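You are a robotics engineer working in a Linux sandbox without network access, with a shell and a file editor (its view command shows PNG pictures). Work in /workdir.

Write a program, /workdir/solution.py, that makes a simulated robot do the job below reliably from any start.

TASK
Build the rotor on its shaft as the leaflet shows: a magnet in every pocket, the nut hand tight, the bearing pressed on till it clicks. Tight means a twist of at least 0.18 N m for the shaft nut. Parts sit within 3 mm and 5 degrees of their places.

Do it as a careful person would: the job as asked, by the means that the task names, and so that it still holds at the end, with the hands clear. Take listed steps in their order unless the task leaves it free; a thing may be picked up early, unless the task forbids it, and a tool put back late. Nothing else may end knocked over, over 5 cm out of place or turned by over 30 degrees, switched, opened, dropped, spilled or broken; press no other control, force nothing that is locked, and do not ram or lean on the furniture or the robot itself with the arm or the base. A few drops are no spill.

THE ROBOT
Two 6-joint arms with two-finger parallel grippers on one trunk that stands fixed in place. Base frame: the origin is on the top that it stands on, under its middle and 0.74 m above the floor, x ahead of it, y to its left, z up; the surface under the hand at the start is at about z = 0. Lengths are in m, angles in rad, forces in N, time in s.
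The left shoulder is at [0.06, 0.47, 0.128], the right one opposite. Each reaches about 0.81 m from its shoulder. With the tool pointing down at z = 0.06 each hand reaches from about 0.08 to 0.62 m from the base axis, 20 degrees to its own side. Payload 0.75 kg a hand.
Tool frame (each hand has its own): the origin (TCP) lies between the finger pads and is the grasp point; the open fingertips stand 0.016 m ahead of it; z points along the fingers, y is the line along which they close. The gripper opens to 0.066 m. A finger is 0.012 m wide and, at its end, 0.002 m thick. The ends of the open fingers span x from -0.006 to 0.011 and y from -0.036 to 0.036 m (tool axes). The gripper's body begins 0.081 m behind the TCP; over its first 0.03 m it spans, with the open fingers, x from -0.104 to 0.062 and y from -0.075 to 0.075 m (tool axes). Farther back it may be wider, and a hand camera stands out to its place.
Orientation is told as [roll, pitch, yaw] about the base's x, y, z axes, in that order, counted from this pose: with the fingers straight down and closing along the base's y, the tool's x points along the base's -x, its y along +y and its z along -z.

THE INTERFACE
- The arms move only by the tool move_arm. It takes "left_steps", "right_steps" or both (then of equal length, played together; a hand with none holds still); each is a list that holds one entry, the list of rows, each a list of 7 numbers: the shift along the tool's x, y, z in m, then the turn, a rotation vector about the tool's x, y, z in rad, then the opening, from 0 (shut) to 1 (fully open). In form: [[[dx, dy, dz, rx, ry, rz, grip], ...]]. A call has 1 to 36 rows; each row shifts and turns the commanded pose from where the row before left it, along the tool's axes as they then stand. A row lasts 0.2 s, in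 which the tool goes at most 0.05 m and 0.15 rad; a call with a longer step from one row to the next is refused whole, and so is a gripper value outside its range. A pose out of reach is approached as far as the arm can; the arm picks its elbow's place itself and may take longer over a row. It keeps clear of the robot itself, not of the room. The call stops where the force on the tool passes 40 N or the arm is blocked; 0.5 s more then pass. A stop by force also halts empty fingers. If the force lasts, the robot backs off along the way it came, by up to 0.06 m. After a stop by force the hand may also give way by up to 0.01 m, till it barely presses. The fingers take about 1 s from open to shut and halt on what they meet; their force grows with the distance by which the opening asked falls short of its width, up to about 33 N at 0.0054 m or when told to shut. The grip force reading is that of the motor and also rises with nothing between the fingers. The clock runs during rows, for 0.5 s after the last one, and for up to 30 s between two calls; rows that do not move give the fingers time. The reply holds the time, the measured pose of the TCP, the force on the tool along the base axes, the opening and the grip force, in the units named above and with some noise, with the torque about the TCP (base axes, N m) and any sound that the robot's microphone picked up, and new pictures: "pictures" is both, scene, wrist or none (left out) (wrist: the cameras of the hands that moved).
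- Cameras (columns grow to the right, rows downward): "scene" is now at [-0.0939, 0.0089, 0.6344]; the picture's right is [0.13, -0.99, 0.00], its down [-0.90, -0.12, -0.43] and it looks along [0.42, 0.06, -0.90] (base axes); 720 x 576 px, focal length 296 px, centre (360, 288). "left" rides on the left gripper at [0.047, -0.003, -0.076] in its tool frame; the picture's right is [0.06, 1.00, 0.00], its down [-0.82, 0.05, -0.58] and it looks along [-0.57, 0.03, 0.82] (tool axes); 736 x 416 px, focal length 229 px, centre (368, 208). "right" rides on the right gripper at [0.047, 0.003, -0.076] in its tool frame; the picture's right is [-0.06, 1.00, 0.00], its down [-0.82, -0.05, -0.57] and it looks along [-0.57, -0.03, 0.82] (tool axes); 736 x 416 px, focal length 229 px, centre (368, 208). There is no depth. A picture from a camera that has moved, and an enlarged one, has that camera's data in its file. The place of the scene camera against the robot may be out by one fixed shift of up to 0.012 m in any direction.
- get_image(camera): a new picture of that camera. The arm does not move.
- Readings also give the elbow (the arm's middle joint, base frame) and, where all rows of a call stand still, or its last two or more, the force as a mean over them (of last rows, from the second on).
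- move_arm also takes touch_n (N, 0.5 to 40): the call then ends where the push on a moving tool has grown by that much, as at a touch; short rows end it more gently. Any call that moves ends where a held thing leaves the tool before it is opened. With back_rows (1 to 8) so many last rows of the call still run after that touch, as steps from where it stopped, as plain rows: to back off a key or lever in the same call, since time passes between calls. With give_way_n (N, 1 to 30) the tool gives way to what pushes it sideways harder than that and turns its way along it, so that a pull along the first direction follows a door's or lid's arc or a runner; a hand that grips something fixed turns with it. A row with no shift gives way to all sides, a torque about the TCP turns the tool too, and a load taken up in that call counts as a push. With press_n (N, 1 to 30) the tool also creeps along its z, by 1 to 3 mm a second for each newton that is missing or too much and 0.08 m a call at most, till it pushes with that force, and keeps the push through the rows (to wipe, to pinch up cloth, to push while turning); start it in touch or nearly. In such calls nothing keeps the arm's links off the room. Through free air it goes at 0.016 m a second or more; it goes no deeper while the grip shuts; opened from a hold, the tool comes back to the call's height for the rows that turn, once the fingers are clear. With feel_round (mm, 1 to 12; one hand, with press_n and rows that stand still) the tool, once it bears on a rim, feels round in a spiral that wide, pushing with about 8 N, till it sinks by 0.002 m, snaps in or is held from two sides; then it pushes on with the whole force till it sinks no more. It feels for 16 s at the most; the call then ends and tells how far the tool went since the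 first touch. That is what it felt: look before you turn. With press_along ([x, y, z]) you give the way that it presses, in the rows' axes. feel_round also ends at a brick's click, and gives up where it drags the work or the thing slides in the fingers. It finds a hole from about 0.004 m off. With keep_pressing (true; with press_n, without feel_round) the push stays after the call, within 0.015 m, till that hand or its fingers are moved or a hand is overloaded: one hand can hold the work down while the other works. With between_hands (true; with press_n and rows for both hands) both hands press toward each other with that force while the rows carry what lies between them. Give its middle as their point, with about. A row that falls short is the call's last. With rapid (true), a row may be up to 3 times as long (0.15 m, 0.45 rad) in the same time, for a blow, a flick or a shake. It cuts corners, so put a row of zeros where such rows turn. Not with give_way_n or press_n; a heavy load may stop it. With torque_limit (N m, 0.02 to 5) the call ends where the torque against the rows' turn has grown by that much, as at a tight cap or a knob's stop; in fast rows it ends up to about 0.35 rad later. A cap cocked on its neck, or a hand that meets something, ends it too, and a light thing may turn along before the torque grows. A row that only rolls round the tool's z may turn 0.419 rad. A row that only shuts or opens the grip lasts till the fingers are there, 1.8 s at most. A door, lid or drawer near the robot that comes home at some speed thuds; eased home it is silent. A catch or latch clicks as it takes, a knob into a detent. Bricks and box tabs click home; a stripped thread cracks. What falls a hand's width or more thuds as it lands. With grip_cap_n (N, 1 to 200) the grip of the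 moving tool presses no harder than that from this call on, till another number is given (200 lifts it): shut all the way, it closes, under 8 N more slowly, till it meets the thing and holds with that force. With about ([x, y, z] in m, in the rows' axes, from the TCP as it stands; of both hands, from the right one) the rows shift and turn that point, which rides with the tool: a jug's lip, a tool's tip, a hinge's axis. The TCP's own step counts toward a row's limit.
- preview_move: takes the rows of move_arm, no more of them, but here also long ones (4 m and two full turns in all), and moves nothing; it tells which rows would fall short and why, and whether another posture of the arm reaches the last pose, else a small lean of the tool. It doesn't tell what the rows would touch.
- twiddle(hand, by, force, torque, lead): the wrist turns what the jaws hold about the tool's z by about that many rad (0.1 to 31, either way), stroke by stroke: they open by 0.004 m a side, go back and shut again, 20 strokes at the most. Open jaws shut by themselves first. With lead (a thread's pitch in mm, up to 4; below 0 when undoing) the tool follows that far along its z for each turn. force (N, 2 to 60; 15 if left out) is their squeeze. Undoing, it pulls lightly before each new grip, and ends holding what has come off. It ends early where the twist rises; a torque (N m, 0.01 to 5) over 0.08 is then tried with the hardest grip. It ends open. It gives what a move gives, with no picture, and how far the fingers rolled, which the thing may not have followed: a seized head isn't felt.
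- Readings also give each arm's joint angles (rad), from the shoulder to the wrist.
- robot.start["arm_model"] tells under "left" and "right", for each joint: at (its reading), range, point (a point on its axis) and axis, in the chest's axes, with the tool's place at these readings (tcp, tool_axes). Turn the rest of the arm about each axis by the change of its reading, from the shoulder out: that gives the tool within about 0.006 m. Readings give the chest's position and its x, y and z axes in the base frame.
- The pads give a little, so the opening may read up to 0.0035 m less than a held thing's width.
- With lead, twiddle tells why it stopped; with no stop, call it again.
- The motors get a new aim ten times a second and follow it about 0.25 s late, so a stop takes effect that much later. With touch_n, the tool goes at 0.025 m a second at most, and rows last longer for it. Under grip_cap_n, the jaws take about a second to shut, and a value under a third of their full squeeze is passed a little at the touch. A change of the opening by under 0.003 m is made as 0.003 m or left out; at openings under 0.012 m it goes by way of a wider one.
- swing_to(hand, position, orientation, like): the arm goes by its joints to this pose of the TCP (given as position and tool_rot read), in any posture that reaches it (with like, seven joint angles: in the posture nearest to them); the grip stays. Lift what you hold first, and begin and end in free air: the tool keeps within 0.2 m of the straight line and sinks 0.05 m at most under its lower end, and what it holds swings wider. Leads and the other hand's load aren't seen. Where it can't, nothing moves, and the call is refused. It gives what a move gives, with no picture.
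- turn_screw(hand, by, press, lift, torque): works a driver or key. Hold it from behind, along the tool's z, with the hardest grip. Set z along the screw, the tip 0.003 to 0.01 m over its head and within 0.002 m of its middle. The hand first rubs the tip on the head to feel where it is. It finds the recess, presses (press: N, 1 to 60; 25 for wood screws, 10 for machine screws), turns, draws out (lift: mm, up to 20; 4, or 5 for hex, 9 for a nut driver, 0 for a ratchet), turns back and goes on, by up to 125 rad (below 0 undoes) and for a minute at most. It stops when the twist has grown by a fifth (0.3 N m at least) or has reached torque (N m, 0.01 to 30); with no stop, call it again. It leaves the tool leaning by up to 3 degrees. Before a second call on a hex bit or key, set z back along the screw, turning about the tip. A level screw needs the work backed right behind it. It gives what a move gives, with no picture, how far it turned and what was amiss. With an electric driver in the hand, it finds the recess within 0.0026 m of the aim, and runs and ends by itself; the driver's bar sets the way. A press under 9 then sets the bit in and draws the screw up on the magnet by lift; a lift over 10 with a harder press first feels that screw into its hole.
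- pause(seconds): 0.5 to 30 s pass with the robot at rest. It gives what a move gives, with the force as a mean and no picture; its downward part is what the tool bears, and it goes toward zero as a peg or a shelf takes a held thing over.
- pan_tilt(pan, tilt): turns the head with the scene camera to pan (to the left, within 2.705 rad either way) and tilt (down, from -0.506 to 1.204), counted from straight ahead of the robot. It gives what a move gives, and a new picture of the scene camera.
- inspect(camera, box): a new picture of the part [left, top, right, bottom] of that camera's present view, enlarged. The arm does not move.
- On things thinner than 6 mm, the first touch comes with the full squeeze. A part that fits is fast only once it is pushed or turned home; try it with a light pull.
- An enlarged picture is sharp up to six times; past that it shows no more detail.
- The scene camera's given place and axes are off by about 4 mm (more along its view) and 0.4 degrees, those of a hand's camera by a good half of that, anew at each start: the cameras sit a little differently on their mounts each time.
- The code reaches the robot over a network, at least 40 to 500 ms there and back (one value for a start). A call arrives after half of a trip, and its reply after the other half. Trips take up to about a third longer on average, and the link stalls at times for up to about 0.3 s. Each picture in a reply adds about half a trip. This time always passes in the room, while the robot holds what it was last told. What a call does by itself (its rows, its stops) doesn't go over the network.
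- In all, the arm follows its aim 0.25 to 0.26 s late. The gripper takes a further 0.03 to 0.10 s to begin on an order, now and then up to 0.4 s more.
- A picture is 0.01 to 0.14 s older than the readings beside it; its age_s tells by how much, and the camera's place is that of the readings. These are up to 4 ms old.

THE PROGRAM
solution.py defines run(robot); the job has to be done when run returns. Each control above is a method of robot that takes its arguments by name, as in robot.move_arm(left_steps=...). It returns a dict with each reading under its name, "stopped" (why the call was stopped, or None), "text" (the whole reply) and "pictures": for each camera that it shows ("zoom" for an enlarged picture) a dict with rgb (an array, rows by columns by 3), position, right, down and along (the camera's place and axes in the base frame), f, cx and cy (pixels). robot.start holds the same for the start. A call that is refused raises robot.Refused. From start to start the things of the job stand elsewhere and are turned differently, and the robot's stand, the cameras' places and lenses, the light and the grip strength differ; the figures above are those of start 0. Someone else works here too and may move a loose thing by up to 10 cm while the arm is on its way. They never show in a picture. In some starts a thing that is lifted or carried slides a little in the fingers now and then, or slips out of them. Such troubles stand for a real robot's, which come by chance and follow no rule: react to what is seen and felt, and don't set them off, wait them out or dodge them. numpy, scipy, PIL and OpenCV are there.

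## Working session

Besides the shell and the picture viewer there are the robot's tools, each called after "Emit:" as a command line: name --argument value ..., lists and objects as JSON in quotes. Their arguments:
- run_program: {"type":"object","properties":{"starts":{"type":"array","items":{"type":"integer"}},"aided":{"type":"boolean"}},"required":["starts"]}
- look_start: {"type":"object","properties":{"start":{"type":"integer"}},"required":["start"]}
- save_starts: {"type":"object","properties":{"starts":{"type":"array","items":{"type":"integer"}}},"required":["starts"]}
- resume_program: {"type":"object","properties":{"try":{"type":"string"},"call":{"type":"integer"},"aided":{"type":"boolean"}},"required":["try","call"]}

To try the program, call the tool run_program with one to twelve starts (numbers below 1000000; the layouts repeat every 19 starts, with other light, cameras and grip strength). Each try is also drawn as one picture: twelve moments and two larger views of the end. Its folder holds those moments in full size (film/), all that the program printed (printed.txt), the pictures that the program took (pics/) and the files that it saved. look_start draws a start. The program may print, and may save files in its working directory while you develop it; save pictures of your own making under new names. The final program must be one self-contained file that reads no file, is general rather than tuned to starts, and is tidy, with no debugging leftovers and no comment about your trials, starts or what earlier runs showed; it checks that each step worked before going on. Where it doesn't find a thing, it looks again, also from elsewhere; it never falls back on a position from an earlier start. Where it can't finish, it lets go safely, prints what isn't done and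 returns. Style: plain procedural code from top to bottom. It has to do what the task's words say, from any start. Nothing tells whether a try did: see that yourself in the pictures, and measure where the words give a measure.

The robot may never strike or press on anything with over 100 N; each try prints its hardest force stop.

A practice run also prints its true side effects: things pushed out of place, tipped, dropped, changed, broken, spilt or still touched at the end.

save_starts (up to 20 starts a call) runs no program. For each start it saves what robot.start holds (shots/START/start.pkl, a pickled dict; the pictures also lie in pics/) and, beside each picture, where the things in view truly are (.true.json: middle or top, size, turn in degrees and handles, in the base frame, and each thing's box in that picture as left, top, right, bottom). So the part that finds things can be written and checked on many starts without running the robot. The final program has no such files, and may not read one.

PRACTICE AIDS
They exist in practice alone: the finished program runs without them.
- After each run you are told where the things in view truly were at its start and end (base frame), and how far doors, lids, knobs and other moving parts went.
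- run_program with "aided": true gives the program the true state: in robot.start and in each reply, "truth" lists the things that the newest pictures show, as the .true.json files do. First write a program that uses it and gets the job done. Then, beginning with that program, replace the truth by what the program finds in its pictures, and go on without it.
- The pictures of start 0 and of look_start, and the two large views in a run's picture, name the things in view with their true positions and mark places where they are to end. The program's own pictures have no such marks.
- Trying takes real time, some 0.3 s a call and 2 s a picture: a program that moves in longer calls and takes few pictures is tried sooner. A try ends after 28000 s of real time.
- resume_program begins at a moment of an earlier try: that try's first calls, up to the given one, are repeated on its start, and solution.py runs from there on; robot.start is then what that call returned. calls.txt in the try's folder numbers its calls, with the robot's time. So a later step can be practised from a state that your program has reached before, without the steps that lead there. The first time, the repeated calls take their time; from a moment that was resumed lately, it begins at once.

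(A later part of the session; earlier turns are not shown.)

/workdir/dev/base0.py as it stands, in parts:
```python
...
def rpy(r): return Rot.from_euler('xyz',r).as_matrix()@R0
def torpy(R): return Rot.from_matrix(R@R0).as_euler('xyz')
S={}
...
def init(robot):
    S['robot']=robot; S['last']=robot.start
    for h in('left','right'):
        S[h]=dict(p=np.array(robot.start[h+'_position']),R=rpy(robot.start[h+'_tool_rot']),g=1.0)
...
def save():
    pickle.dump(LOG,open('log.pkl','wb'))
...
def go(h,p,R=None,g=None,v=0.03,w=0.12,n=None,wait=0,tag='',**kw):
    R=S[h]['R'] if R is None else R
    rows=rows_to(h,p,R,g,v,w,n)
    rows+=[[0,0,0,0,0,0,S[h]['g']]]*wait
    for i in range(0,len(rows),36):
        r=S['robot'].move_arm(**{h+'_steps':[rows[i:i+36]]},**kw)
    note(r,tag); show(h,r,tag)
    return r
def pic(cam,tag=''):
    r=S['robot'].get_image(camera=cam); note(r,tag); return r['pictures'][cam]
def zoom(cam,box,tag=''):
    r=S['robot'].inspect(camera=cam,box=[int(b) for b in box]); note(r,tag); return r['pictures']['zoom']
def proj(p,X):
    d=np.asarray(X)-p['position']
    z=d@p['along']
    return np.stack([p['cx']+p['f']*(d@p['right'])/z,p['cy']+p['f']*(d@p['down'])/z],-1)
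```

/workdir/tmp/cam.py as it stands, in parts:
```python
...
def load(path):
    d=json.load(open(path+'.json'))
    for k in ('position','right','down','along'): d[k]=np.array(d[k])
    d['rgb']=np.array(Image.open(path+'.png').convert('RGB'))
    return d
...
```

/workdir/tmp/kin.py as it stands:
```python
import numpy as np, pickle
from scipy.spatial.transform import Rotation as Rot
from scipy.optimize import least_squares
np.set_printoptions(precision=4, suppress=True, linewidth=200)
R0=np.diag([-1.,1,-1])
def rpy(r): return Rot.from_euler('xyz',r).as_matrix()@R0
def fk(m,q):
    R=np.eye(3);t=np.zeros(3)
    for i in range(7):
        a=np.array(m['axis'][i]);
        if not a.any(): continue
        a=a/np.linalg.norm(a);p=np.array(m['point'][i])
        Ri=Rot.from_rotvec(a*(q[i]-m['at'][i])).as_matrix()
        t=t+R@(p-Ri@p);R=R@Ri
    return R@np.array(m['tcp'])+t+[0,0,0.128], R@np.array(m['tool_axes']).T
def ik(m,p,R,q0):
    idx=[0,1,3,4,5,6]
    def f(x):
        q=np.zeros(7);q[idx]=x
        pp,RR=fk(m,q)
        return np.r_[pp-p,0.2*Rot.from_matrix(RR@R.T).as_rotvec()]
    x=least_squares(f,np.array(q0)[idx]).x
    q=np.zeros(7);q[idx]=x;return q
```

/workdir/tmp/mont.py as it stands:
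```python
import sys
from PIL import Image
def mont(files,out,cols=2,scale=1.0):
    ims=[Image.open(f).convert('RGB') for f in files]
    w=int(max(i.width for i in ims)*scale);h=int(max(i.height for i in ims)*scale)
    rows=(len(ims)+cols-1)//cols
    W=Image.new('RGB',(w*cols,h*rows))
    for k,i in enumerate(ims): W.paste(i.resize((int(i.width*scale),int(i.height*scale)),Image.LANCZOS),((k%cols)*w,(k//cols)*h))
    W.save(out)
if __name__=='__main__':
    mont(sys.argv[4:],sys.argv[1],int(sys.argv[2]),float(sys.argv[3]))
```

Emit:
run_program --starts '[0]' --aided true

```text
start 0: the program ran to its end; ended at 67 s after 46 calls; force stops 0; side effects: none; picture: runs/004_start0/film.png
truly, at the start (base frame, m): lamination stack middle [0.351, 0.041, 0.016], turned 68.0 degrees; brass end disc middle [0.215, 0.142, 0.017], turned -120.0 degrees; brass end disc middle [0.215, 0.238, 0.017], turned -40.0 degrees; magnet blank middle [0.222, -0.14, 0.02], turned -90.0 degrees; magnet blank middle [0.222, -0.19, 0.02], turned -90.0 degrees; magnet blank middle [0.222, -0.24, 0.02], turned -90.0 degrees; magnet blank middle [0.278, -0.14, 0.02], turned -90.0 degrees; magnet blank middle [0.278, -0.19, 0.02], turned -90.0 degrees; magnet blank middle [0.278, -0.24, 0.02], turned -90.0 degrees; shaft nut middle [0.348, -0.096, 0.005], turned 174.0 degrees; rotor bearing middle [0.109, -0.245, 0.005], turned -10.0 degrees; clipboard middle [0.515, 0.46, 0.009], turned -95.0 degrees; rotor leaflet middle [0.521, 0.073, 0.133], turned -95.0 degrees
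truly, at the end (base frame, m): lamination stack middle [0.351, 0.041, 0.016], turned 68.0 degrees; brass end disc middle [0.215, 0.142, 0.017], turned -120.0 degrees; brass end disc middle [0.215, 0.238, 0.017], turned -40.0 degrees; magnet blank middle [0.222, -0.14, 0.02], turned -90.0 degrees; magnet blank middle [0.222, -0.19, 0.02], turned -90.0 degrees; magnet blank middle [0.222, -0.24, 0.02], turned -90.0 degrees; magnet blank middle [0.278, -0.14, 0.02], turned -90.0 degrees; magnet blank middle [0.278, -0.19, 0.02], turned -90.0 degrees; magnet blank middle [0.278, -0.24, 0.02], turned -90.0 degrees; shaft nut middle [0.348, -0.096, 0.005], turned 174.0 degrees; rotor bearing middle [0.109, -0.245, 0.005], turned -10.0 degrees; rotor leaflet middle [0.521, 0.073, 0.133], turned -95.0 degrees
 gap 0.066 0.1 None
 t=20.8 cmd [ 0.348 -0.096  0.05 ] err mm [0.3 2.2 1.2] rot deg [ 0.07 -0.16  0.11] F [0.6, 0.4, 0.9] T [-0.09, 0.06, -0.02] gap 0.066 0.0 None
 t=23.7 cmd [ 0.348 -0.096  0.18 ] err mm [ -0.3  -0.6 -13.4] rot deg [-1.5   0.95 -0.13] F [0.6, 0.2, -1.4] T [0.03, -0.03, 0.01] gap 0.066 0.0 None
 t=25.4 cmd [0.351 0.041 0.18 ] err mm [  0.5 -43.9   0.4] rot deg [ 0.05 -0.1   0.29] F [-0.7, -2.4, 0.4] T [0.03, 0.01, 0.04] gap 0.066 0.0 None
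 t=27.6 cmd [0.351 0.041 0.075] err mm [  0.7 -42.2 -11. ] rot deg [-1.29  0.61  0.11] F [3.2, 5.6, -0.6] T [-0.09, 0.01, 0.02] gap 0.066 0.0 None
 t=30.6 cmd [0.351 0.041 0.19 ] err mm [  0.6 -43.9 -21. ] rot deg [-1.33  0.71 -0.18] F [0.4, 0.8, 0.4] T [-0.02, 0.01, 0.0] gap 0.066 0.1 None
 t=32.9 cmd [ 0.25 -0.08  0.19] err mm [ -2.7 -41.9 -18.6] rot deg [-0.69 -0.    0.17] F [1.0, 4.4, 0.9] T [-0.04, -0.01, 0.04] gap 0.066 0.1 None
 t=35.0 cmd [ 0.25  -0.07   0.085] err mm [ -1.  -43.   -6.9] rot deg [ 0.4  -0.52 -0.06] F [-0.1, 1.3, 1.8] T [-0.05, 0.04, -0.02] gap 0.066 0.1 None
 t=37.6 cmd [ 0.25 -0.08  0.19] err mm [ -3.  -43.8 -21.2] rot deg [-1.2   0.17  0.06] F [0.6, 0.5, -2.3] T [0.07, -0.06, -0.01] gap 0.066 0.1 None
 t=41.3 cmd [ 0.17 -0.    0.19] err mm [ -3.3 -46.1 -14.9] rot deg [-0.17 -0.52  0.23] F [-0.7, -1.5, -1.9] T [0.06, -0.02, -0.03] gap 0.066 0.1 None
 t=43.2 cmd [ 0.17 -0.    0.1 ] err mm [ -2.4 -44.5  -9.1] rot deg [ 0.29 -0.51  0.29] F [0.2, 0.2, 1.3] T [-0.05, 0.05, 0.0] gap 0.066 0.1 None
 t=46.6 cmd [ 0.17 -0.    0.19] err mm [ -1.4 -45.1 -24.5] rot deg [-1.6  -0.11 -0.12] F [0.3, 0.5, -0.4] T [0.08, -0.03, -0.01] gap 0.066 0.0 None
 t=48.5 cmd [ 0.25 -0.1   0.15] err mm [ -0.9 -42.4 -15.7] rot deg [-0.92  0.12 -0.4 ] F [1.0, 2.2, -0.4] T [-0.04, 0.01, 0.0] gap 0.066 0.0 None
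 t=51.9 cmd [0.215 0.142 0.2  ] err mm [ 1.2  3.  -3.7] rot deg [ 0.97 -0.   -0.23] F [-0.6, 1.8, 0.5] T [0.03, 0.04, 0.0] gap 0.066 0.1 None
 t=54.2 cmd [0.215 0.142 0.06 ] err mm [1.6 0.9 5. ] rot deg [ 0.29 -0.69  0.  ] F [-0.6, -0.5, 1.6] T [0.01, 0.05, 0.04] gap 0.066 0.1 None
 t=58.9 cmd [0.25  0.142 0.2  ] err mm [-0.1  0.9 -8.3] rot deg [1.6  0.   0.17] F [-0.2, 0.0, -1.5] T [-0.06, 0.03, 0.0] gap 0.066 0.1 None
 t=60.7 cmd [0.25 0.08 0.16] err mm [ 2.6  3.6 -4.1] rot deg [ 1.03 -0.4  -0.18] F [-1.8, 2.0, 0.0] T [0.03, 0.02, 0.01] gap 0.066 0.0 None
 t=65.5 cmd [ 0.25 -0.12  0.15] err mm [ -2.  -42.8 -17.4] rot deg [-0.63  0.29 -0.35] F [2.2, 3.0, -0.5] T [-0.08, 0.0, -0.02] gap 0.0195 0.1 None
```

```bash
cd /workdir; ls runs/004_start0/pics | grep png | tr '\n' ' '; P=runs/004_start0/pics; python3 tmp/mont.py tmp/m.png 2 1 $P/*_zoom.png
```

```text
000_left.png 000_right.png 000_scene.png 003_right.png 004_zoom.png 007_right.png 008_zoom.png 013_right.png 014_zoom.png 019_right.png 020_zoom.png 025_right.png 026_zoom.png 031_right.png 032_zoom.png 038_right.png 039_zoom.png 040_right.png 041_zoom.png 048_left.png 049_zoom.png 053_left.png 056_left.png 057_right.png 
```

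View /workdir/tmp/m.png

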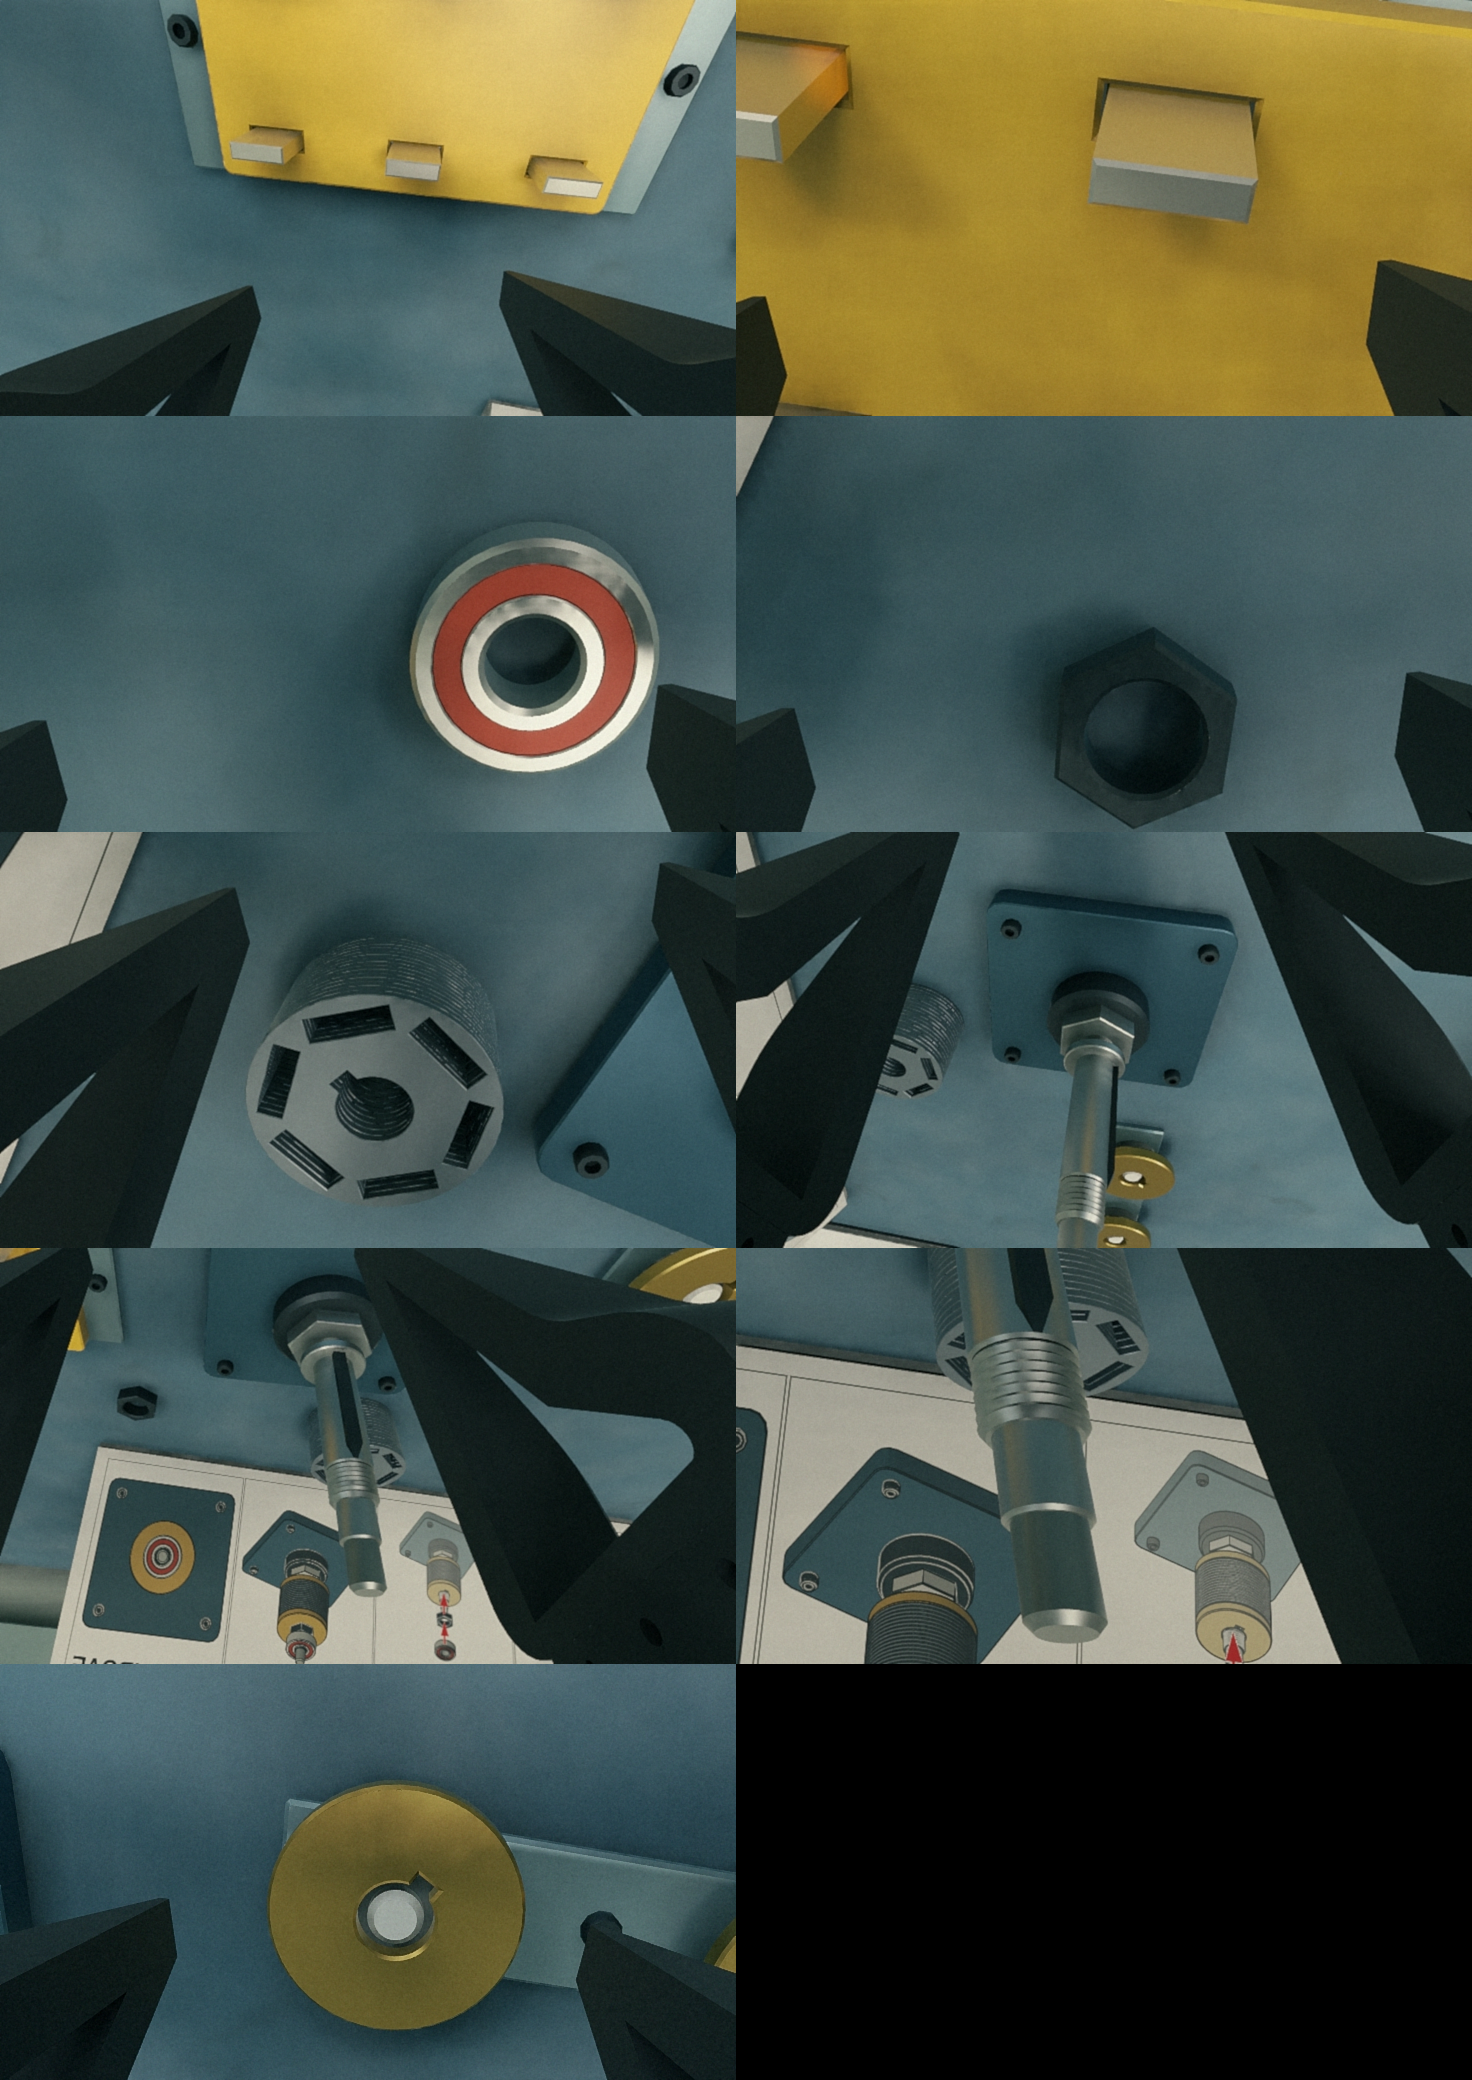

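```bash
cd /workdir; python3 - <<'EOF'
import pickle
L=pickle.load(open('runs/004_start0/log.pkl','rb'))
seen=set()
for tag,r,_ in L:
    t=[l for l in r['text'].split('\n') if not l.startswith(('left_','right_','chest','head','time_s','right joints allow','left joints allow'))]
    for l in t:
        if l[:30] not in seen and 'times' not in l: print(r.get('time_s'),l); seen.add(l[:30])
EOF
cat > dev/e3.py <<'EOF'
def run(robot):
    init(robot)
    h='right'
    r=robot.preview_move(right_steps=[[[0,0,0,0,0,0,1]]]); print(r)
    r=robot.preview_move(right_steps=[[[0,0.4,0,0,0,0,1]]]); print(r['text'])
    r=robot.preview_move(right_steps=[[[0.3,0.28,0,0,0,0,1]]]); print(r['text'])
    go(h,[0.2,-0.05,0.2],rpy([0,0,0]),wait=5,tag='a')
    for st,n in ((0.0005,10),(0.002,5)):
      for d in ([1,0,0],[0,1,0],[0,0,1]):
        for s in (-1,1):
            for i in range(n):
                go(h,S[h]['p']+np.array(d)*st*s,tag=f'{d}{s}',wait=4)
    save()
EOF
cat dev/base0.py dev/e3.py > solution.py; P=runs/004_start0/pics; python3 tmp/mont.py tmp/m.png 2 1 $P/053_left.png $P/056_left.png $P/057_right.png
```

```text
None taken
25.4 right hand out of reach, approached as far as the arm can: row 4 (row 4: the arm is stretched; short by 0.016 m and 0.0 rad)
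```

Emit:
run_program --starts '[0]'

```text
start 0: the program ran to its end; ended at 171 s after 94 calls; force stops 0; side effects: none; picture: runs/005_start0/film.png
truly, at the start (base frame, m): lamination stack middle [0.351, 0.041, 0.016], turned 68.0 degrees; brass end disc middle [0.215, 0.142, 0.017], turned -120.0 degrees; brass end disc middle [0.215, 0.238, 0.017], turned -40.0 degrees; magnet blank middle [0.222, -0.14, 0.02], turned -90.0 degrees; magnet blank middle [0.222, -0.19, 0.02], turned -90.0 degrees; magnet blank middle [0.222, -0.24, 0.02], turned -90.0 degrees; magnet blank middle [0.278, -0.14, 0.02], turned -90.0 degrees; magnet blank middle [0.278, -0.19, 0.02], turned -90.0 degrees; magnet blank middle [0.278, -0.24, 0.02], turned -90.0 degrees; shaft nut middle [0.348, -0.096, 0.005], turned 174.0 degrees; rotor bearing middle [0.109, -0.245, 0.005], turned -10.0 degrees; clipboard middle [0.515, 0.46, 0.009], turned -95.0 degrees; rotor leaflet middle [0.521, 0.073, 0.133], turned -95.0 degrees
truly, at the end (base frame, m): lamination stack middle [0.351, 0.041, 0.016], turned 68.0 degrees; brass end disc middle [0.215, 0.142, 0.017], turned -120.0 degrees; brass end disc middle [0.215, 0.238, 0.017], turned -40.0 degrees; magnet blank middle [0.222, -0.14, 0.02], turned -90.0 degrees; magnet blank middle [0.222, -0.19, 0.02], turned -90.0 degrees; magnet blank middle [0.222, -0.24, 0.02], turned -90.0 degrees; magnet blank middle [0.278, -0.14, 0.02], turned -90.0 degrees; magnet blank middle [0.278, -0.19, 0.02], turned -90.0 degrees; magnet blank middle [0.278, -0.24, 0.02], turned -90.0 degrees; shaft nut middle [0.348, -0.096, 0.005], turned 174.0 degrees; rotor bearing middle [0.109, -0.245, 0.005], turned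 -10.0 degrees; clipboard middle [0.515, 0.46, 0.009], turned -95.0 degrees; rotor leaflet middle [0.521, 0.073, 0.133], turned -95.0 degrees
2  -0.06  0.2 ] err mm [-0.6  2.8 -9.4] rot deg [-1.38 -0.11 -0.12] F [0.4, 5.2, 0.9] T [-0.07, 0.02, 0.03] gap 0.066 0.0 None
[0, 1, 0]1 t=144.9 cmd [ 0.2   -0.058  0.2  ] err mm [-0.6  0.8 -9. ] rot deg [-1.38 -0.11 -0.12] F [-0.3, -0.4, -1.4] T [0.05, 0.03, 0.01] gap 0.066 0.0 None
[0, 1, 0]1 t=146.7 cmd [ 0.2   -0.056  0.2  ] err mm [ 0.   0.2 -5.3] rot deg [-0.97 -0.17 -0.12] F [-0.8, -2.0, -2.2] T [0.09, -0.04, -0.04] gap 0.066 0.0 None
[0, 1, 0]1 t=148.6 cmd [ 0.2   -0.054  0.2  ] err mm [ 0.4 -0.6 -2.8] rot deg [-0.69 -0.29 -0.12] F [-0.3, -2.7, -0.7] T [0.08, -0.01, 0.0] gap 0.066 0.0 None
[0, 1, 0]1 t=150.4 cmd [ 0.2   -0.052  0.2  ] err mm [ 0.8 -1.5 -1.6] rot deg [-0.52 -0.4  -0.12] F [-1.8, -2.7, -1.4] T [0.08, -0.01, 0.0] gap 0.066 0.0 None
[0, 1, 0]1 t=152.3 cmd [ 0.2  -0.05  0.2 ] err mm [ 1.1 -1.6 -1.3] rot deg [-0.52 -0.4  -0.12] F [-1.4, -3.1, -0.8] T [0.04, -0.02, 0.02] gap 0.066 0.0 None
[0, 0, 1]-1 t=154.2 cmd [ 0.2   -0.05   0.198] err mm [ 1.1 -1.3  0.4] rot deg [-0.52 -0.4  -0.12] F [-1.1, -1.2, -0.1] T [-0.08, 0.02, 0.01] gap 0.066 0.0 None
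[0, 0, 1]-1 t=156.0 cmd [ 0.2   -0.05   0.196] err mm [ 1.4 -0.3  1.6] rot deg [-0.23 -0.52 -0.12] F [0.9, -0.1, 2.1] T [-0.05, 0.02, 0.0] gap 0.066 0.1 None
[0, 0, 1]-1 t=157.9 cmd [ 0.2   -0.05   0.194] err mm [ 1.2 -0.3  1.6] rot deg [-0.23 -0.52 -0.12] F [0.8, 0.4, 0.4] T [-0.05, 0.02, 0.0] gap 0.066 0.1 None
[0, 0, 1]-1 t=159.7 cmd [ 0.2   -0.05   0.192] err mm [1.1 0.3 1.9] rot deg [-0.   -0.52 -0.11] F [0.8, 0.4, 1.5] T [-0.06, 0.03, 0.0] gap 0.066 0.1 None
[0, 0, 1]-1 t=161.6 cmd [ 0.2  -0.05  0.19] err mm [1.4 0.8 3.1] rot deg [-0.   -0.63 -0.11] F [0.1, 0.2, 0.9] T [-0.06, -0.01, -0.02] gap 0.066 0.0 None
[0, 0, 1]1 t=163.4 cmd [ 0.2   -0.05   0.192] err mm [1.1 0.4 0.6] rot deg [-0.12 -0.52 -0.12] F [-0.4, -1.8, -1.2] T [0.07, 0.01, -0.02] gap 0.066 0.1 None
[0, 0, 1]1 t=165.3 cmd [ 0.2   -0.05   0.194] err mm [ 0.7 -0.3 -1.3] rot deg [-0.4  -0.4  -0.12] F [-0.6, -1.4, -0.4] T [0.03, -0.01, -0.02] gap 0.066 0.1 None
[0, 0, 1]1 t=167.1 cmd [ 0.2   -0.05   0.196] err mm [ 0.7 -0.5 -1.2] rot deg [-0.52 -0.4  -0.12] F [-1.1, -2.4, -1.8] T [0.05, 0.02, 0.02] gap 0.066 0.2 None
[0, 0, 1]1 t=169.0 cmd [ 0.2   -0.05   0.198] err mm [ 0.4 -1.  -2.2] rot deg [-0.63 -0.4  -0.06] F [-1.7, -3.1, -0.6] T [0.03, -0.01, 0.0] gap 0.066 0.0 None
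[0, 0, 1]1 t=170.8 cmd [ 0.2  -0.05  0.2 ] err mm [ 0.7  0.1 -1.5] rot deg [-0.4  -0.4  -0.12] F [-1.9, -2.5, -0.5] T [0.09, -0.04, -0.01] gap 0.066 0.1 None
```

View /workdir/tmp/m.png

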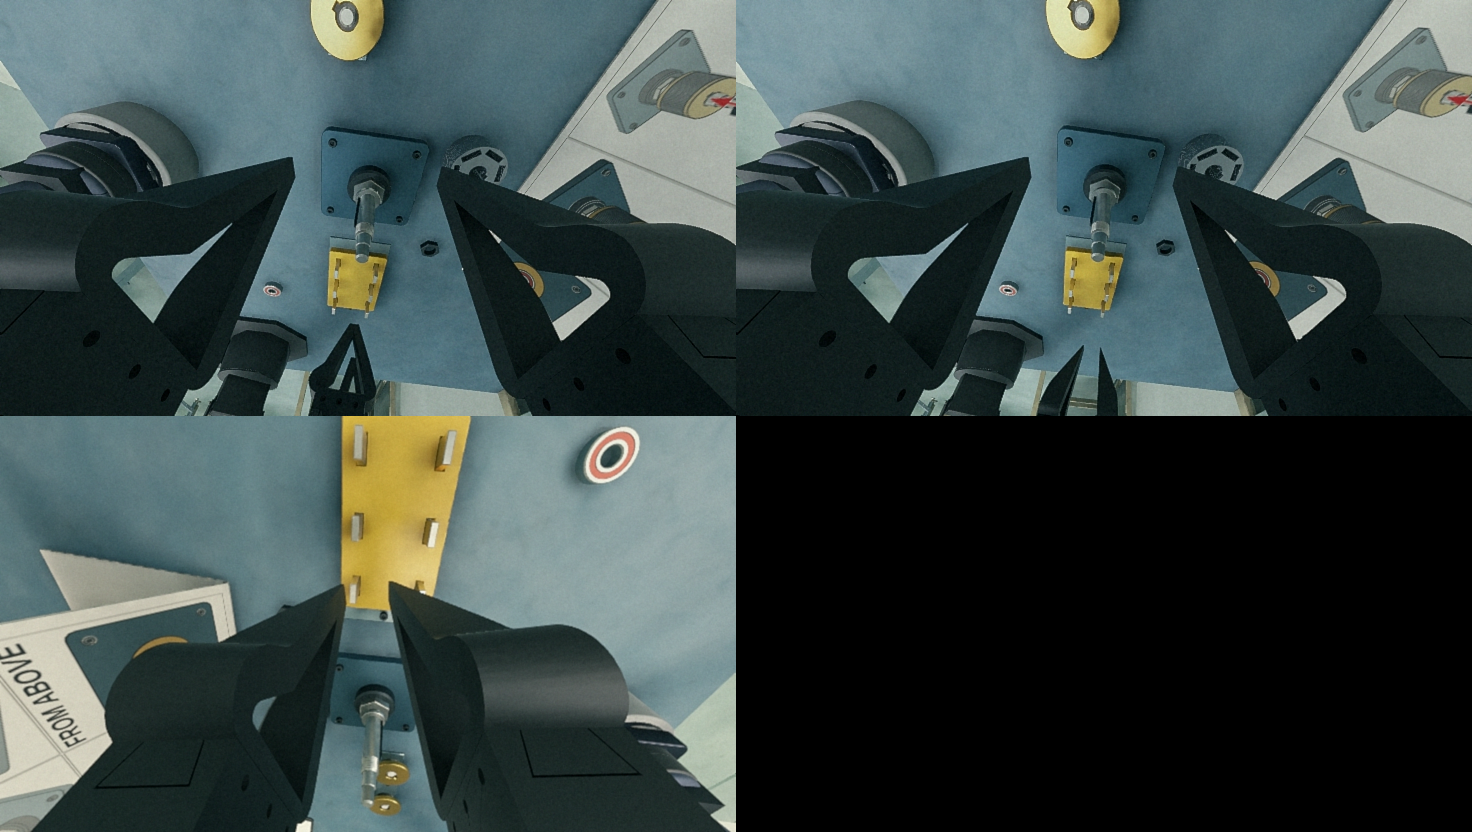

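```bash
cd /workdir; head -c 1200 runs/005_start0/printed.txt; cat > tmp/a.py <<'EOF'
import sys; sys.path.insert(0,'tmp')
from kin import *
st=pickle.load(open('shots/0/start.pkl','rb')); m=st['arm_model']['right']
L=pickle.load(open('runs/005_start0/log.pkl','rb'))
p=np.array([0.2,-0.05,0.2]);prev=None
for i,(tag,r,_) in enumerate(L):
    if tag.startswith('['):
        d=np.array(eval(tag[:9]))*int(tag[9:])*(0.0005 if i<=60 else 0.002); p=p+d
    q=np.array(r['right_joint angles']); qc=ik(m,p,rpy([0,0,0]),q)
    if i<61 and i%2==1 and 0: continue
    print(tag.ljust(12),'dq',((q-prev)*1000).round(0)[[0,1,3,5]] if prev is not None else '', 'err',((q-qc)*1000).round(0)[[0,1,3,5]], ((r['right_position']-p)*1000).round(1), r.get('right_mean force'))
    prev=q
EOF
python3 tmp/a.py
```

```text
{'stopped': None, 'text': 'every row is in reach', 'every row is in reach': '', 'pictures': {}}
right hand would fall short: row 1 (row 1: joint 5 at its end (1 is at the shoulder); short by 0.166 m and 0.0 rad; no clear posture reaches the last pose from here)
every row is in reach
a t=4.5 cmd [ 0.2  -0.05  0.2 ] err mm [-0.6  0.3 -2.3] rot deg [-0.4  -0.29  0.11] F [-0.7, -3.1, -0.7] T [0.06, 0.0, 0.0] gap 0.066 0.1 None
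[1, 0, 0]-1 t=6.4 cmd [ 0.1995 -0.05    0.2   ] err mm [-0.1  0.5 -2.1] rot deg [-0.4  -0.29  0.11] F [-0.7, -2.7, -1.5] T [0.07, 0.03, 0.0] gap 0.066 0.1 None
[1, 0, 0]-1 t=8.2 cmd [ 0.199 -0.05   0.2  ] err mm [ 0.4  0.2 -1.9] rot deg [-0.52 -0.29 -0.  ] F [-0.7, -2.0, -0.9] T [0.05, 0.0, 0.05] gap 0.066 0.0 None
[1, 0, 0]-1 t=10.1 cmd [ 0.1985 -0.05    0.2   ] err mm [ 0.9  0.4 -1.8] rot deg [-0.52 -0.29 -0.  ] F [-0.1, -1.5, 0.7] T [-0.01, 0.05, 0.04] gap 0.066 0.3 None
[1, 0, 0]-1 t=11.9 cmd [ 0.198 -0.05   0.2  ] err mm [ 1.4  0.4 -1.9] rot deg [-0.52 -0.29 -0.12] F [0.0, 0.2, 0.2] T [-0.02, 0.03, 0.04] gap 0.066 0.0 None
[1, 0, 0]-1 t=13.8 cmd [ 0.1975 -0.05    0.2   ] err mm [ 1.3  0.7 -1.9] rot deg [-0.52 -0.29 -0.12] F [0.0, -0.7, 0.3] T [-0.09, 0.04, 0a            dq  err [ 6.  5.  1. -1.] [-0.6  0.3 -2.3] [-1.01, -2.93, -1.47]
[1, 0, 0]-1  dq [0. 0. 0. 2.] err [5. 6. 0. 1.] [-0.1  0.5 -2.1] [-0.87, -2.78, -1.1]
[1, 0, 0]-1  dq [ 0.  0. -2.  2.] err [ 4.  6. -2.  3.] [ 0.4  0.2 -1.9] [-0.62, -2.14, -1.02]
[1, 0, 0]-1  dq [ 0.  0. -2.  0.] err [ 3.  7. -5.  4.] [ 0.9  0.4 -1.8] [-0.27, -0.67, 0.09]
[1, 0, 0]-1  dq [0. 0. 0. 0.] err [ 2.  8. -6.  4.] [ 1.4  0.4 -1.9] [-0.01, -0.14, 0.24]
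[1, 0, 0]-1  dq [2. 0. 0. 0.] err [ 3.  8. -7.  4.] [ 1.3  0.7 -1.9] [-0.08, 0.16, 0.23]
[1, 0, 0]-1  dq [0. 0. 0. 0.] err [ 2.  9. -8.  4.] [ 0.9  1.  -1.9] [0.23, -0.05, -0.42]
[1, 0, 0]-1  dq [0. 0. 0. 0.] err [ 1.  9. -9.  5.] [ 1.4  1.  -1.9] [-0.09, -0.31, -0.27]
[1, 0, 0]-1  dq [1. 0. 0. 0.] err [  1.  10. -10.   5.] [ 1.3  1.1 -1.8] [-0.17, -0.14, -0.03]
[1, 0, 0]-1  dq [0. 2. 0. 0.] err [ -1.  12. -10.   5.] [ 1.7  1.1 -1.9] [-0.16, 0.02, 0.11]
[1, 0, 0]-1  dq [2. 0. 2. 0.] err [ 0. 13. -9.  6.] [ 1.5  1.  -2.5] [0.22, 1.46, 0.67]
[1, 0, 0]1   dq [ 0. -2.  2.  0.] err [ 1. 10. -6.  5.] [ 0.9  0.8 -2.7] [0.79, 1.69, 0.67]
[1, 0, 0]1   dq [0. 0. 0. 0.] err [ 3. 10. -6.  5.] [ 0.3  0.7 -2.7] [0.15, 0.75, -0.2]
[1, 0, 0]1   dq [0. 0. 0. 0.] err [ 4.  9. -5.  5.] [-0.2  0.7 -2.8] [0.4, 0.8, 0.54]
[1, 0, 0]1   dq [0. 0. 0. 0.] err [ 5.  9. -4.  4.] [-0.6  0.6 -2.7] [-0.26, -0.64, -0.61]
[1, 0, 0]1   dq [0. 0. 0. 0.] err [ 6.  8. -3.  4.] [-1.   0.6 -2.6] [-0.09, -0.59, -0.36]
[1, 0, 0]1   dq [0. 0. 0. 0.] err [ 7.  8. -2.  4.] [-1.5  0.6 -2.5] [-0.18, -0.37, -0.13]
[1, 0, 0]1   dq [-2.  0.  0.  0.] err [ 6.  7. -1.  4.] [-1.2  0.6 -2.5] [-0.49, -1.01, -0.2]
[1, 0, 0]1   dq [-1.  0.  0.  0.] err [ 6.  6. -0.  3.] [-1.   0.6 -2.5] [-0.44, -0.76, -0.18]
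[1, 0, 0]1   dq [ 0.  0. -2.  0.] err [ 7.  6. -2.  3.] [-1.4  0.7 -2.4] [-0.43, -0.69, -0.5]
[1, 0, 0]1   dq [0. 0. 0. 0.] err [ 8.  5. -1.  3.] [-1.6  0.7 -2.2] [-1.2, -2.59, -1.32]
[0, 1, 0]-1  dq [-2.  0. -2.  0.] err [ 6.  7. -5.  4.] [-0.7  1.1 -2.1] [-0.6, -1.09, -0.63]
[0, 1, 0]-1  dq [0. 2. 0. 0.] err [ 7. 11. -8.  4.] [-0.6  1.7 -2. ] [-0.42, -0.71, -0.17]
[0, 1, 0]-1  dq [0. 0. 0. 2.] err [  7.  12. -11.   7.] [-0.4  2.1 -2. ] [0.19, 0.82, 0.23]
[0, 1, 0]-1  dq [ 0.  0.  7. -4.] err [ 8. 14. -6.  4.] [-0.7  1.5 -4.2] [0.62, 2.3, 0.89]
[0, 1, 0]-1  dq [-2. -2.  2.  0.] err [ 6. 14. -7.  5.] [-0.7  1.8 -4.3] [0.8, 2.02, 0.72]
[0, 1, 0]-1  dq [0. 0. 3. 0.] err [ 6. 16. -6.  6.] [-0.8  1.7 -5.1] [0.8, 2.91, 1.02]
[0, 1, 0]-1  dq [0. 0. 0. 0.] err [ 7. 17. -9.  7.] [-0.8  2.  -5.1] [1.02, 2.67, 0.68]
[0, 1, 0]-1  dq [ 0. -2.  2.  0.] err [ 7. 17. -9.  7.] [-0.8  2.3 -5.1] [0.84, 2.47, 0.75]
[0, 1, 0]-1  dq [ 0.  0.  0. -2.] err [  7.  19. -12.   6.] [-0.9  2.5 -5. ] [0.6, 2.12, 0.41]
[0, 1, 0]-1  dq [0. 0. 4. 0.] err [  8.  21. -10.   7.] [-1.1  2.5 -5.8] [0.91, 3.32, 1.07]
[0, 1, 0]1   dq [ 0. -2.  1.  0.] err [ 7. 17. -7.  6.] [-0.8  1.9 -5.8] [0.94, 2.41, 0.71]
[0, 1, 0]1   dq [0. 0. 0. 0.] err [ 7. 15. -4.  5.] [-0.8  1.3 -5.7] [0.37, 1.34, 0.06]
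[0, 1, 0]1   dq [ 0.  0.  0. -1.] err [ 7. 13. -2.  4.] [-0.7  0.8 -5.6] [0.5, 1.07, 0.19]
[0, 1, 0]1   dq [0. 0. 0. 0.] err [ 6. 12.  1.  3.] [-0.7  0.3 -5.4] [-0.01, -0.07, -0.87]
[0, 1, 0]1   dq [-2.  0. -5.  1.] err [ 4. 10. -2.  3.] [-0.3  0.3 -4.1] [-0.65, -2.09, -1.28]
[0, 1, 0]1   dq [0. 0. 0. 0.] err [4. 8. 1. 2.] [-0.2  0.  -3.8] [-0.89, -1.83, -1.28]
[0, 1, 0]1   dq [ 0.  0. -2.  0.] err [3. 6. 1. 1.] [-0.3 -0.2 -3.5] [-0.66, -1.88, -1.15]
[0, 1, 0]1   dq [0. 0. 0. 0.] err [3. 5. 4. 0.] [-0.2 -0.5 -3.3] [-0.55, -1.85, -1.04]
[0, 1, 0]1   dq [ 0.  0. -1.  2.] err [2. 3. 6. 2.] [-0.2 -0.9 -3. ] [-0.45, -0.98, -0.77]
[0, 1, 0]1   dq [ 0.  0. -2.  2.] err [2. 1. 6. 3.] [-0.1 -1.5 -2.2] [-0.56, -2.54, -1.03]
[0, 0, 1]-1  dq [ 0.  0. -2.  0.] err [2. 1. 3. 4.] [ 0.  -1.3 -1.5] [-0.76, -2.24, -0.81]
[0, 0, 1]-1  dq [0. 0. 0. 0.] err [2. 1. 1. 6.] [ 0.1 -1.1 -0.9] [-0.65, -1.68, -0.73]
[0, 0, 1]-1  dq [ 0.  2. -2. -2.] err [ 2.  3. -3.  6.] [ 0.1 -0.7 -0.5] [0.0, 0.15, 0.43]
[0, 0, 1]-1  dq [ 0.  0.  2. -2.] err [ 2.  3. -2.  5.] [ 0.1 -0.7 -0.2] [-0.02, -0.1, 0.68]
[0, 0, 1]-1  dq [ 0.  0.  0. -1.] err [ 2.  3. -4.  6.] [ 0.2  0.1 -0.1] [0.06, 0.58, 0.8]
[0, 0, 1]-1  dq [0. 0. 0. 0.] err [ 2.  3. -6.  8.] [0.2 0.  0.1] [-0.34, -0.26, 0.22]
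[0, 0, 1]-1  dq [ 0.  2.  0. -2.] err [ 2.  5. -7.  7.] [ 0.3  0.1 -0.3] [-0.86, -2.18, -0.4]
[0, 0, 1]-1  dq [ 0.  0.  0. -2.] err [ 2.  5. -9.  7.] [0.4 0.5 0. ] [0.11, 0.3, 0.69]
[0, 0, 1]-1  dq [0. 0. 0. 0.] err [  2.   5. -11.   9.] [0.4 0.5 0.3] [0.09, 0.32, 0.51]
[0, 0, 1]-1  dq [ 0.  0.  5. -5.] err [ 2.  5. -7.  5.] [ 0.6  0.5 -0.6] [0.48, 1.16, 0.91]
[0, 0, 1]1   dq [0. 0. 2. 0.] err [ 2.  5. -4.  4.] [ 0.6  0.4 -1.4] [0.59, 1.5, 0.91]
[0, 0, 1]1   dq [0. 0. 0. 0.] err [ 2.  5. -2.  2.] [ 0.5  0.3 -2.1] [0.23, 0.94, 0.49]
[0, 0, 1]1   dq [0. 0. 0. 0.] err [ 2.  5. -0.  0.] [ 0.6  0.2 -2.8] [-0.23, -0.37, -0.21]
[0, 0, 1]1   dq [0. 0. 0. 0.] err [ 2.  5.  1. -1.] [ 0.6  0.2 -3.2] [-0.14, -0.22, -0.26]
[0, 0, 1]1   dq [0. 0. 0. 3.] err [2. 5. 3. 0.] [ 0.5 -0.3 -3.6] [-0.3, -0.74, -0.45]
[0, 0, 1]1   dq [0. 0. 0. 0.] err [ 2.  5.  5. -2.] [ 0.3 -0.4 -3.6] [-0.54, -1.48, -0.89]
[0, 0, 1]1   dq [ 0.  0. -2.  2.] err [ 2.  5.  4. -1.] [ 0.3 -0.4 -3.9] [-0.68, -1.39, -0.93]
[0, 0, 1]1   dq [0. 0. 0. 4.] err [2. 5. 6. 1.] [ 0.1 -0.9 -4.2] [-0.9, -2.22, -1.0]
[0, 0, 1]1   dq [ 0.  0. -1.  0.] err [ 2.  5.  7. -1.] [ 0.3 -0.7 -4.7] [-0.34, -1.57, -0.91]
[0, 0, 1]1   dq [ 0.  2. -4.  3.] err [2. 7. 4. 1.] [ 0.1 -0.6 -3.8] [-0.84, -2.58, -1.46]
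[1, 0, 0]-1  dq [ 2.  0. -2.  0.] err [-0. 10. -1.  2.] [ 2.  -0.5 -3.7] [0.13, 0.4, 0.14]
[1, 0, 0]-1  dq [5. 0. 0. 0.] err [ 1. 12. -5.  3.] [ 1.4  0.4 -3.2] [0.32, 0.22, 0.39]
[1, 0, 0]-1  dq [ 6. -2.  4.  0.] err [ 2. 12. -4.  4.] [ 1.5  0.3 -4.4] [0.95, 2.58, 0.9]
[1, 0, 0]-1  dq [5. 0. 2. 0.] err [ 3. 14. -5.  5.] [ 1.1  0.8 -4.7] [0.87, 2.52, 0.94]
[1, 0, 0]-1  dq [3. 0. 1. 0.] err [ 2. 16. -7.  6.] [ 1.7  1.  -5.2] [0.82, 2.79, 0.95]
[1, 0, 0]1   dq [0. 0. 2. 0.] err [ 6. 14. -2.  5.] [-0.3  0.8 -5.2] [0.43, 0.76, -0.28]
[1, 0, 0]1   dq [-3. -2.  0.  0.] err [ 7. 10.  1.  4.] [-0.8  0.2 -4.8] [-0.05, 0.91, -0.01]
[1, 0, 0]1   dq [-4.  0. -2.  0.] err [8. 8. 2. 3.] [-1.5  0.1 -4.8] [-0.13, -0.69, -0.9]
[1, 0, 0]1   dq [-5.  0.  0.  0.] err [7. 6. 6. 2.] [-1.8 -0.7 -4.2] [-0.41, -1.66, -1.43]
[1, 0, 0]1   dq [-2.  0. -3.  0.] err [9. 3. 6. 1.] [-2.3 -0.8 -3.5] [-0.85, -1.74, -1.16]
[0, 1, 0]-1  dq [-1.  0.  0.  2.] err [10. 10. -4.  6.] [-1.6  1.1 -3.4] [0.75, 1.57, 0.82]
[0, 1, 0]-1  dq [-4.  0.  9. -4.] err [ 7. 17. -5.  5.] [-0.6  1.8 -5.5] [0.92, 3.01, 1.0]
[0, 1, 0]-1  dq [ 0. -2.  5. -1.] err [  8.  22. -10.   8.] [-0.8  3.  -7.1] [1.05, 3.28, 0.63]
[0, 1, 0]-1  dq [-3. -5. 14. -6.] err [ 7. 24. -6.  5.] [-0.5  2.4 -8.7] [1.31, 3.84, 0.93]
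[0, 1, 0]-1  dq [ 0. -5. 10. -5.] err [ 8. 26. -6.  3.] [-0.6  2.8 -9.4] [1.17, 3.96, 0.73]
[0, 1, 0]1   dq [0. 0. 0. 0.] err [ 7. 19.  4. -0.] [-0.6  0.8 -9. ] [0.03, 0.05, -0.93]
[0, 1, 0]1   dq [  0.   0. -12.   5.] err [ 5. 12.  2.  2.] [ 0.   0.2 -5.3] [-0.7, -2.09, -1.35]
[0, 1, 0]1   dq [ 0.  0. -9.  4.] err [4. 5. 3. 2.] [ 0.4 -0.6 -2.8] [-0.7, -2.42, -1.29]
[0, 1, 0]1   dq [ 0.  2. -7.  2.] err [3. 0. 6. 1.] [ 0.8 -1.5 -1.6] [-1.16, -2.86, -0.93]
[0, 1, 0]1   dq [  0.   5. -10.   3.] err [ 1. -2.  6.  1.] [ 1.1 -1.6 -1.3] [-0.87, -3.26, -1.2]
[0, 0, 1]-1  dq [0. 2. 0. 0.] err [ 1.  0. -0.  7.] [ 1.1 -1.3  0.4] [-0.7, -1.92, -0.32]
[0, 0, 1]-1  dq [ 0.  0.  2. -9.] err [ 1.  0. -5.  5.] [ 1.4 -0.3  1.6] [0.2, 0.55, 1.14]
[0, 0, 1]-1  dq [ 0.  1.  5. -5.] err [ 1.  1. -7.  7.] [ 1.2 -0.3  1.6] [0.37, 0.65, 0.92]
[0, 0, 1]-1  dq [  1.   0.   7. -10.] err [ 2.  1. -6.  3.] [1.1 0.3 1.9] [0.1, 0.76, 1.08]
[0, 0, 1]-1  dq [ 0.  0.  0. -2.] err [  2.   1. -12.   8.] [1.4 0.8 3.1] [0.39, 0.53, 1.16]
[0, 0, 1]1   dq [0. 0. 2. 2.] err [ 2.  1. -4.  3.] [1.1 0.4 0.6] [-0.24, -0.76, 0.24]
[0, 0, 1]1   dq [ 0.  2. -2.  5.] err [2. 3. 0. 2.] [ 0.7 -0.3 -1.3] [-0.87, -2.29, -1.11]
[0, 0, 1]1   dq [ 0.  0. -7.  9.] err [ 2.  3. -0.  4.] [ 0.7 -0.5 -1.2] [-0.72, -2.91, -1.05]
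[0, 0, 1]1   dq [ 0.  0. -4.  5.] err [2. 3. 3. 2.] [ 0.4 -1.  -2.2] [-0.66, -2.56, -1.38]
[0, 0, 1]1   dq [  0.   0. -10.   5.] err [ 2.  3. -1.  1.] [ 0.7  0.1 -1.5] [-1.03, -3.2, -1.34]
```

```bash
cd /workdir; cat > dev/e4.py <<'EOF'
def run(robot):
    init(robot)
    h='right'
    cam=robot.start['pictures']['scene']['position']
    P=np.array([0.22,0.0,0.30])
    los=P+[0,-0.06,0]-cam; los/=np.linalg.norm(los)
    z=np.array([0,1.,0]); z-=los*(z@los); z/=np.linalg.norm(z)
    for k,x in enumerate((-los,np.cross(z,los),-np.cross(z,los))):
        R=np.c_[x,np.cross(z,x),z]
        try:
            r=robot.swing_to(hand=h,position=list(P),orientation=list(torpy(R))); print(r['text'][-300:])
        except robot.Refused as e:
            print(e); continue
        robot.pause(seconds=1)
        p=pic('scene'); c=proj(p,P-0.09*z)
        zoom('scene',[c[0]-100,c[1]-80,c[0]+100,c[1]+80],'side')
    P=np.array([0.17,-0.15,0.42])
    los=P-cam; los/=np.linalg.norm(los); z=-los
    x=np.array([0,0,1.]); x-=z*(x@z); x/=np.linalg.norm(x)
    for s in (1,-1):
        R=np.c_[s*x,np.cross(z,s*x),z]
        try:
            r=robot.swing_to(hand=h,position=list(P),orientation=list(torpy(R))); print(r['text'][-300:])
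        except robot.Refused as e:
            print(e); continue
        robot.pause(seconds=1)
        p=pic('scene'); c=proj(p,P-0.09*z)
        zoom('scene',[c[0]-100,c[1]-80,c[0]+100,c[1]+80],'bottom'); break
    save()
EOF
cat dev/base0.py dev/e4.py > solution.py
```

```text
(no output)
```

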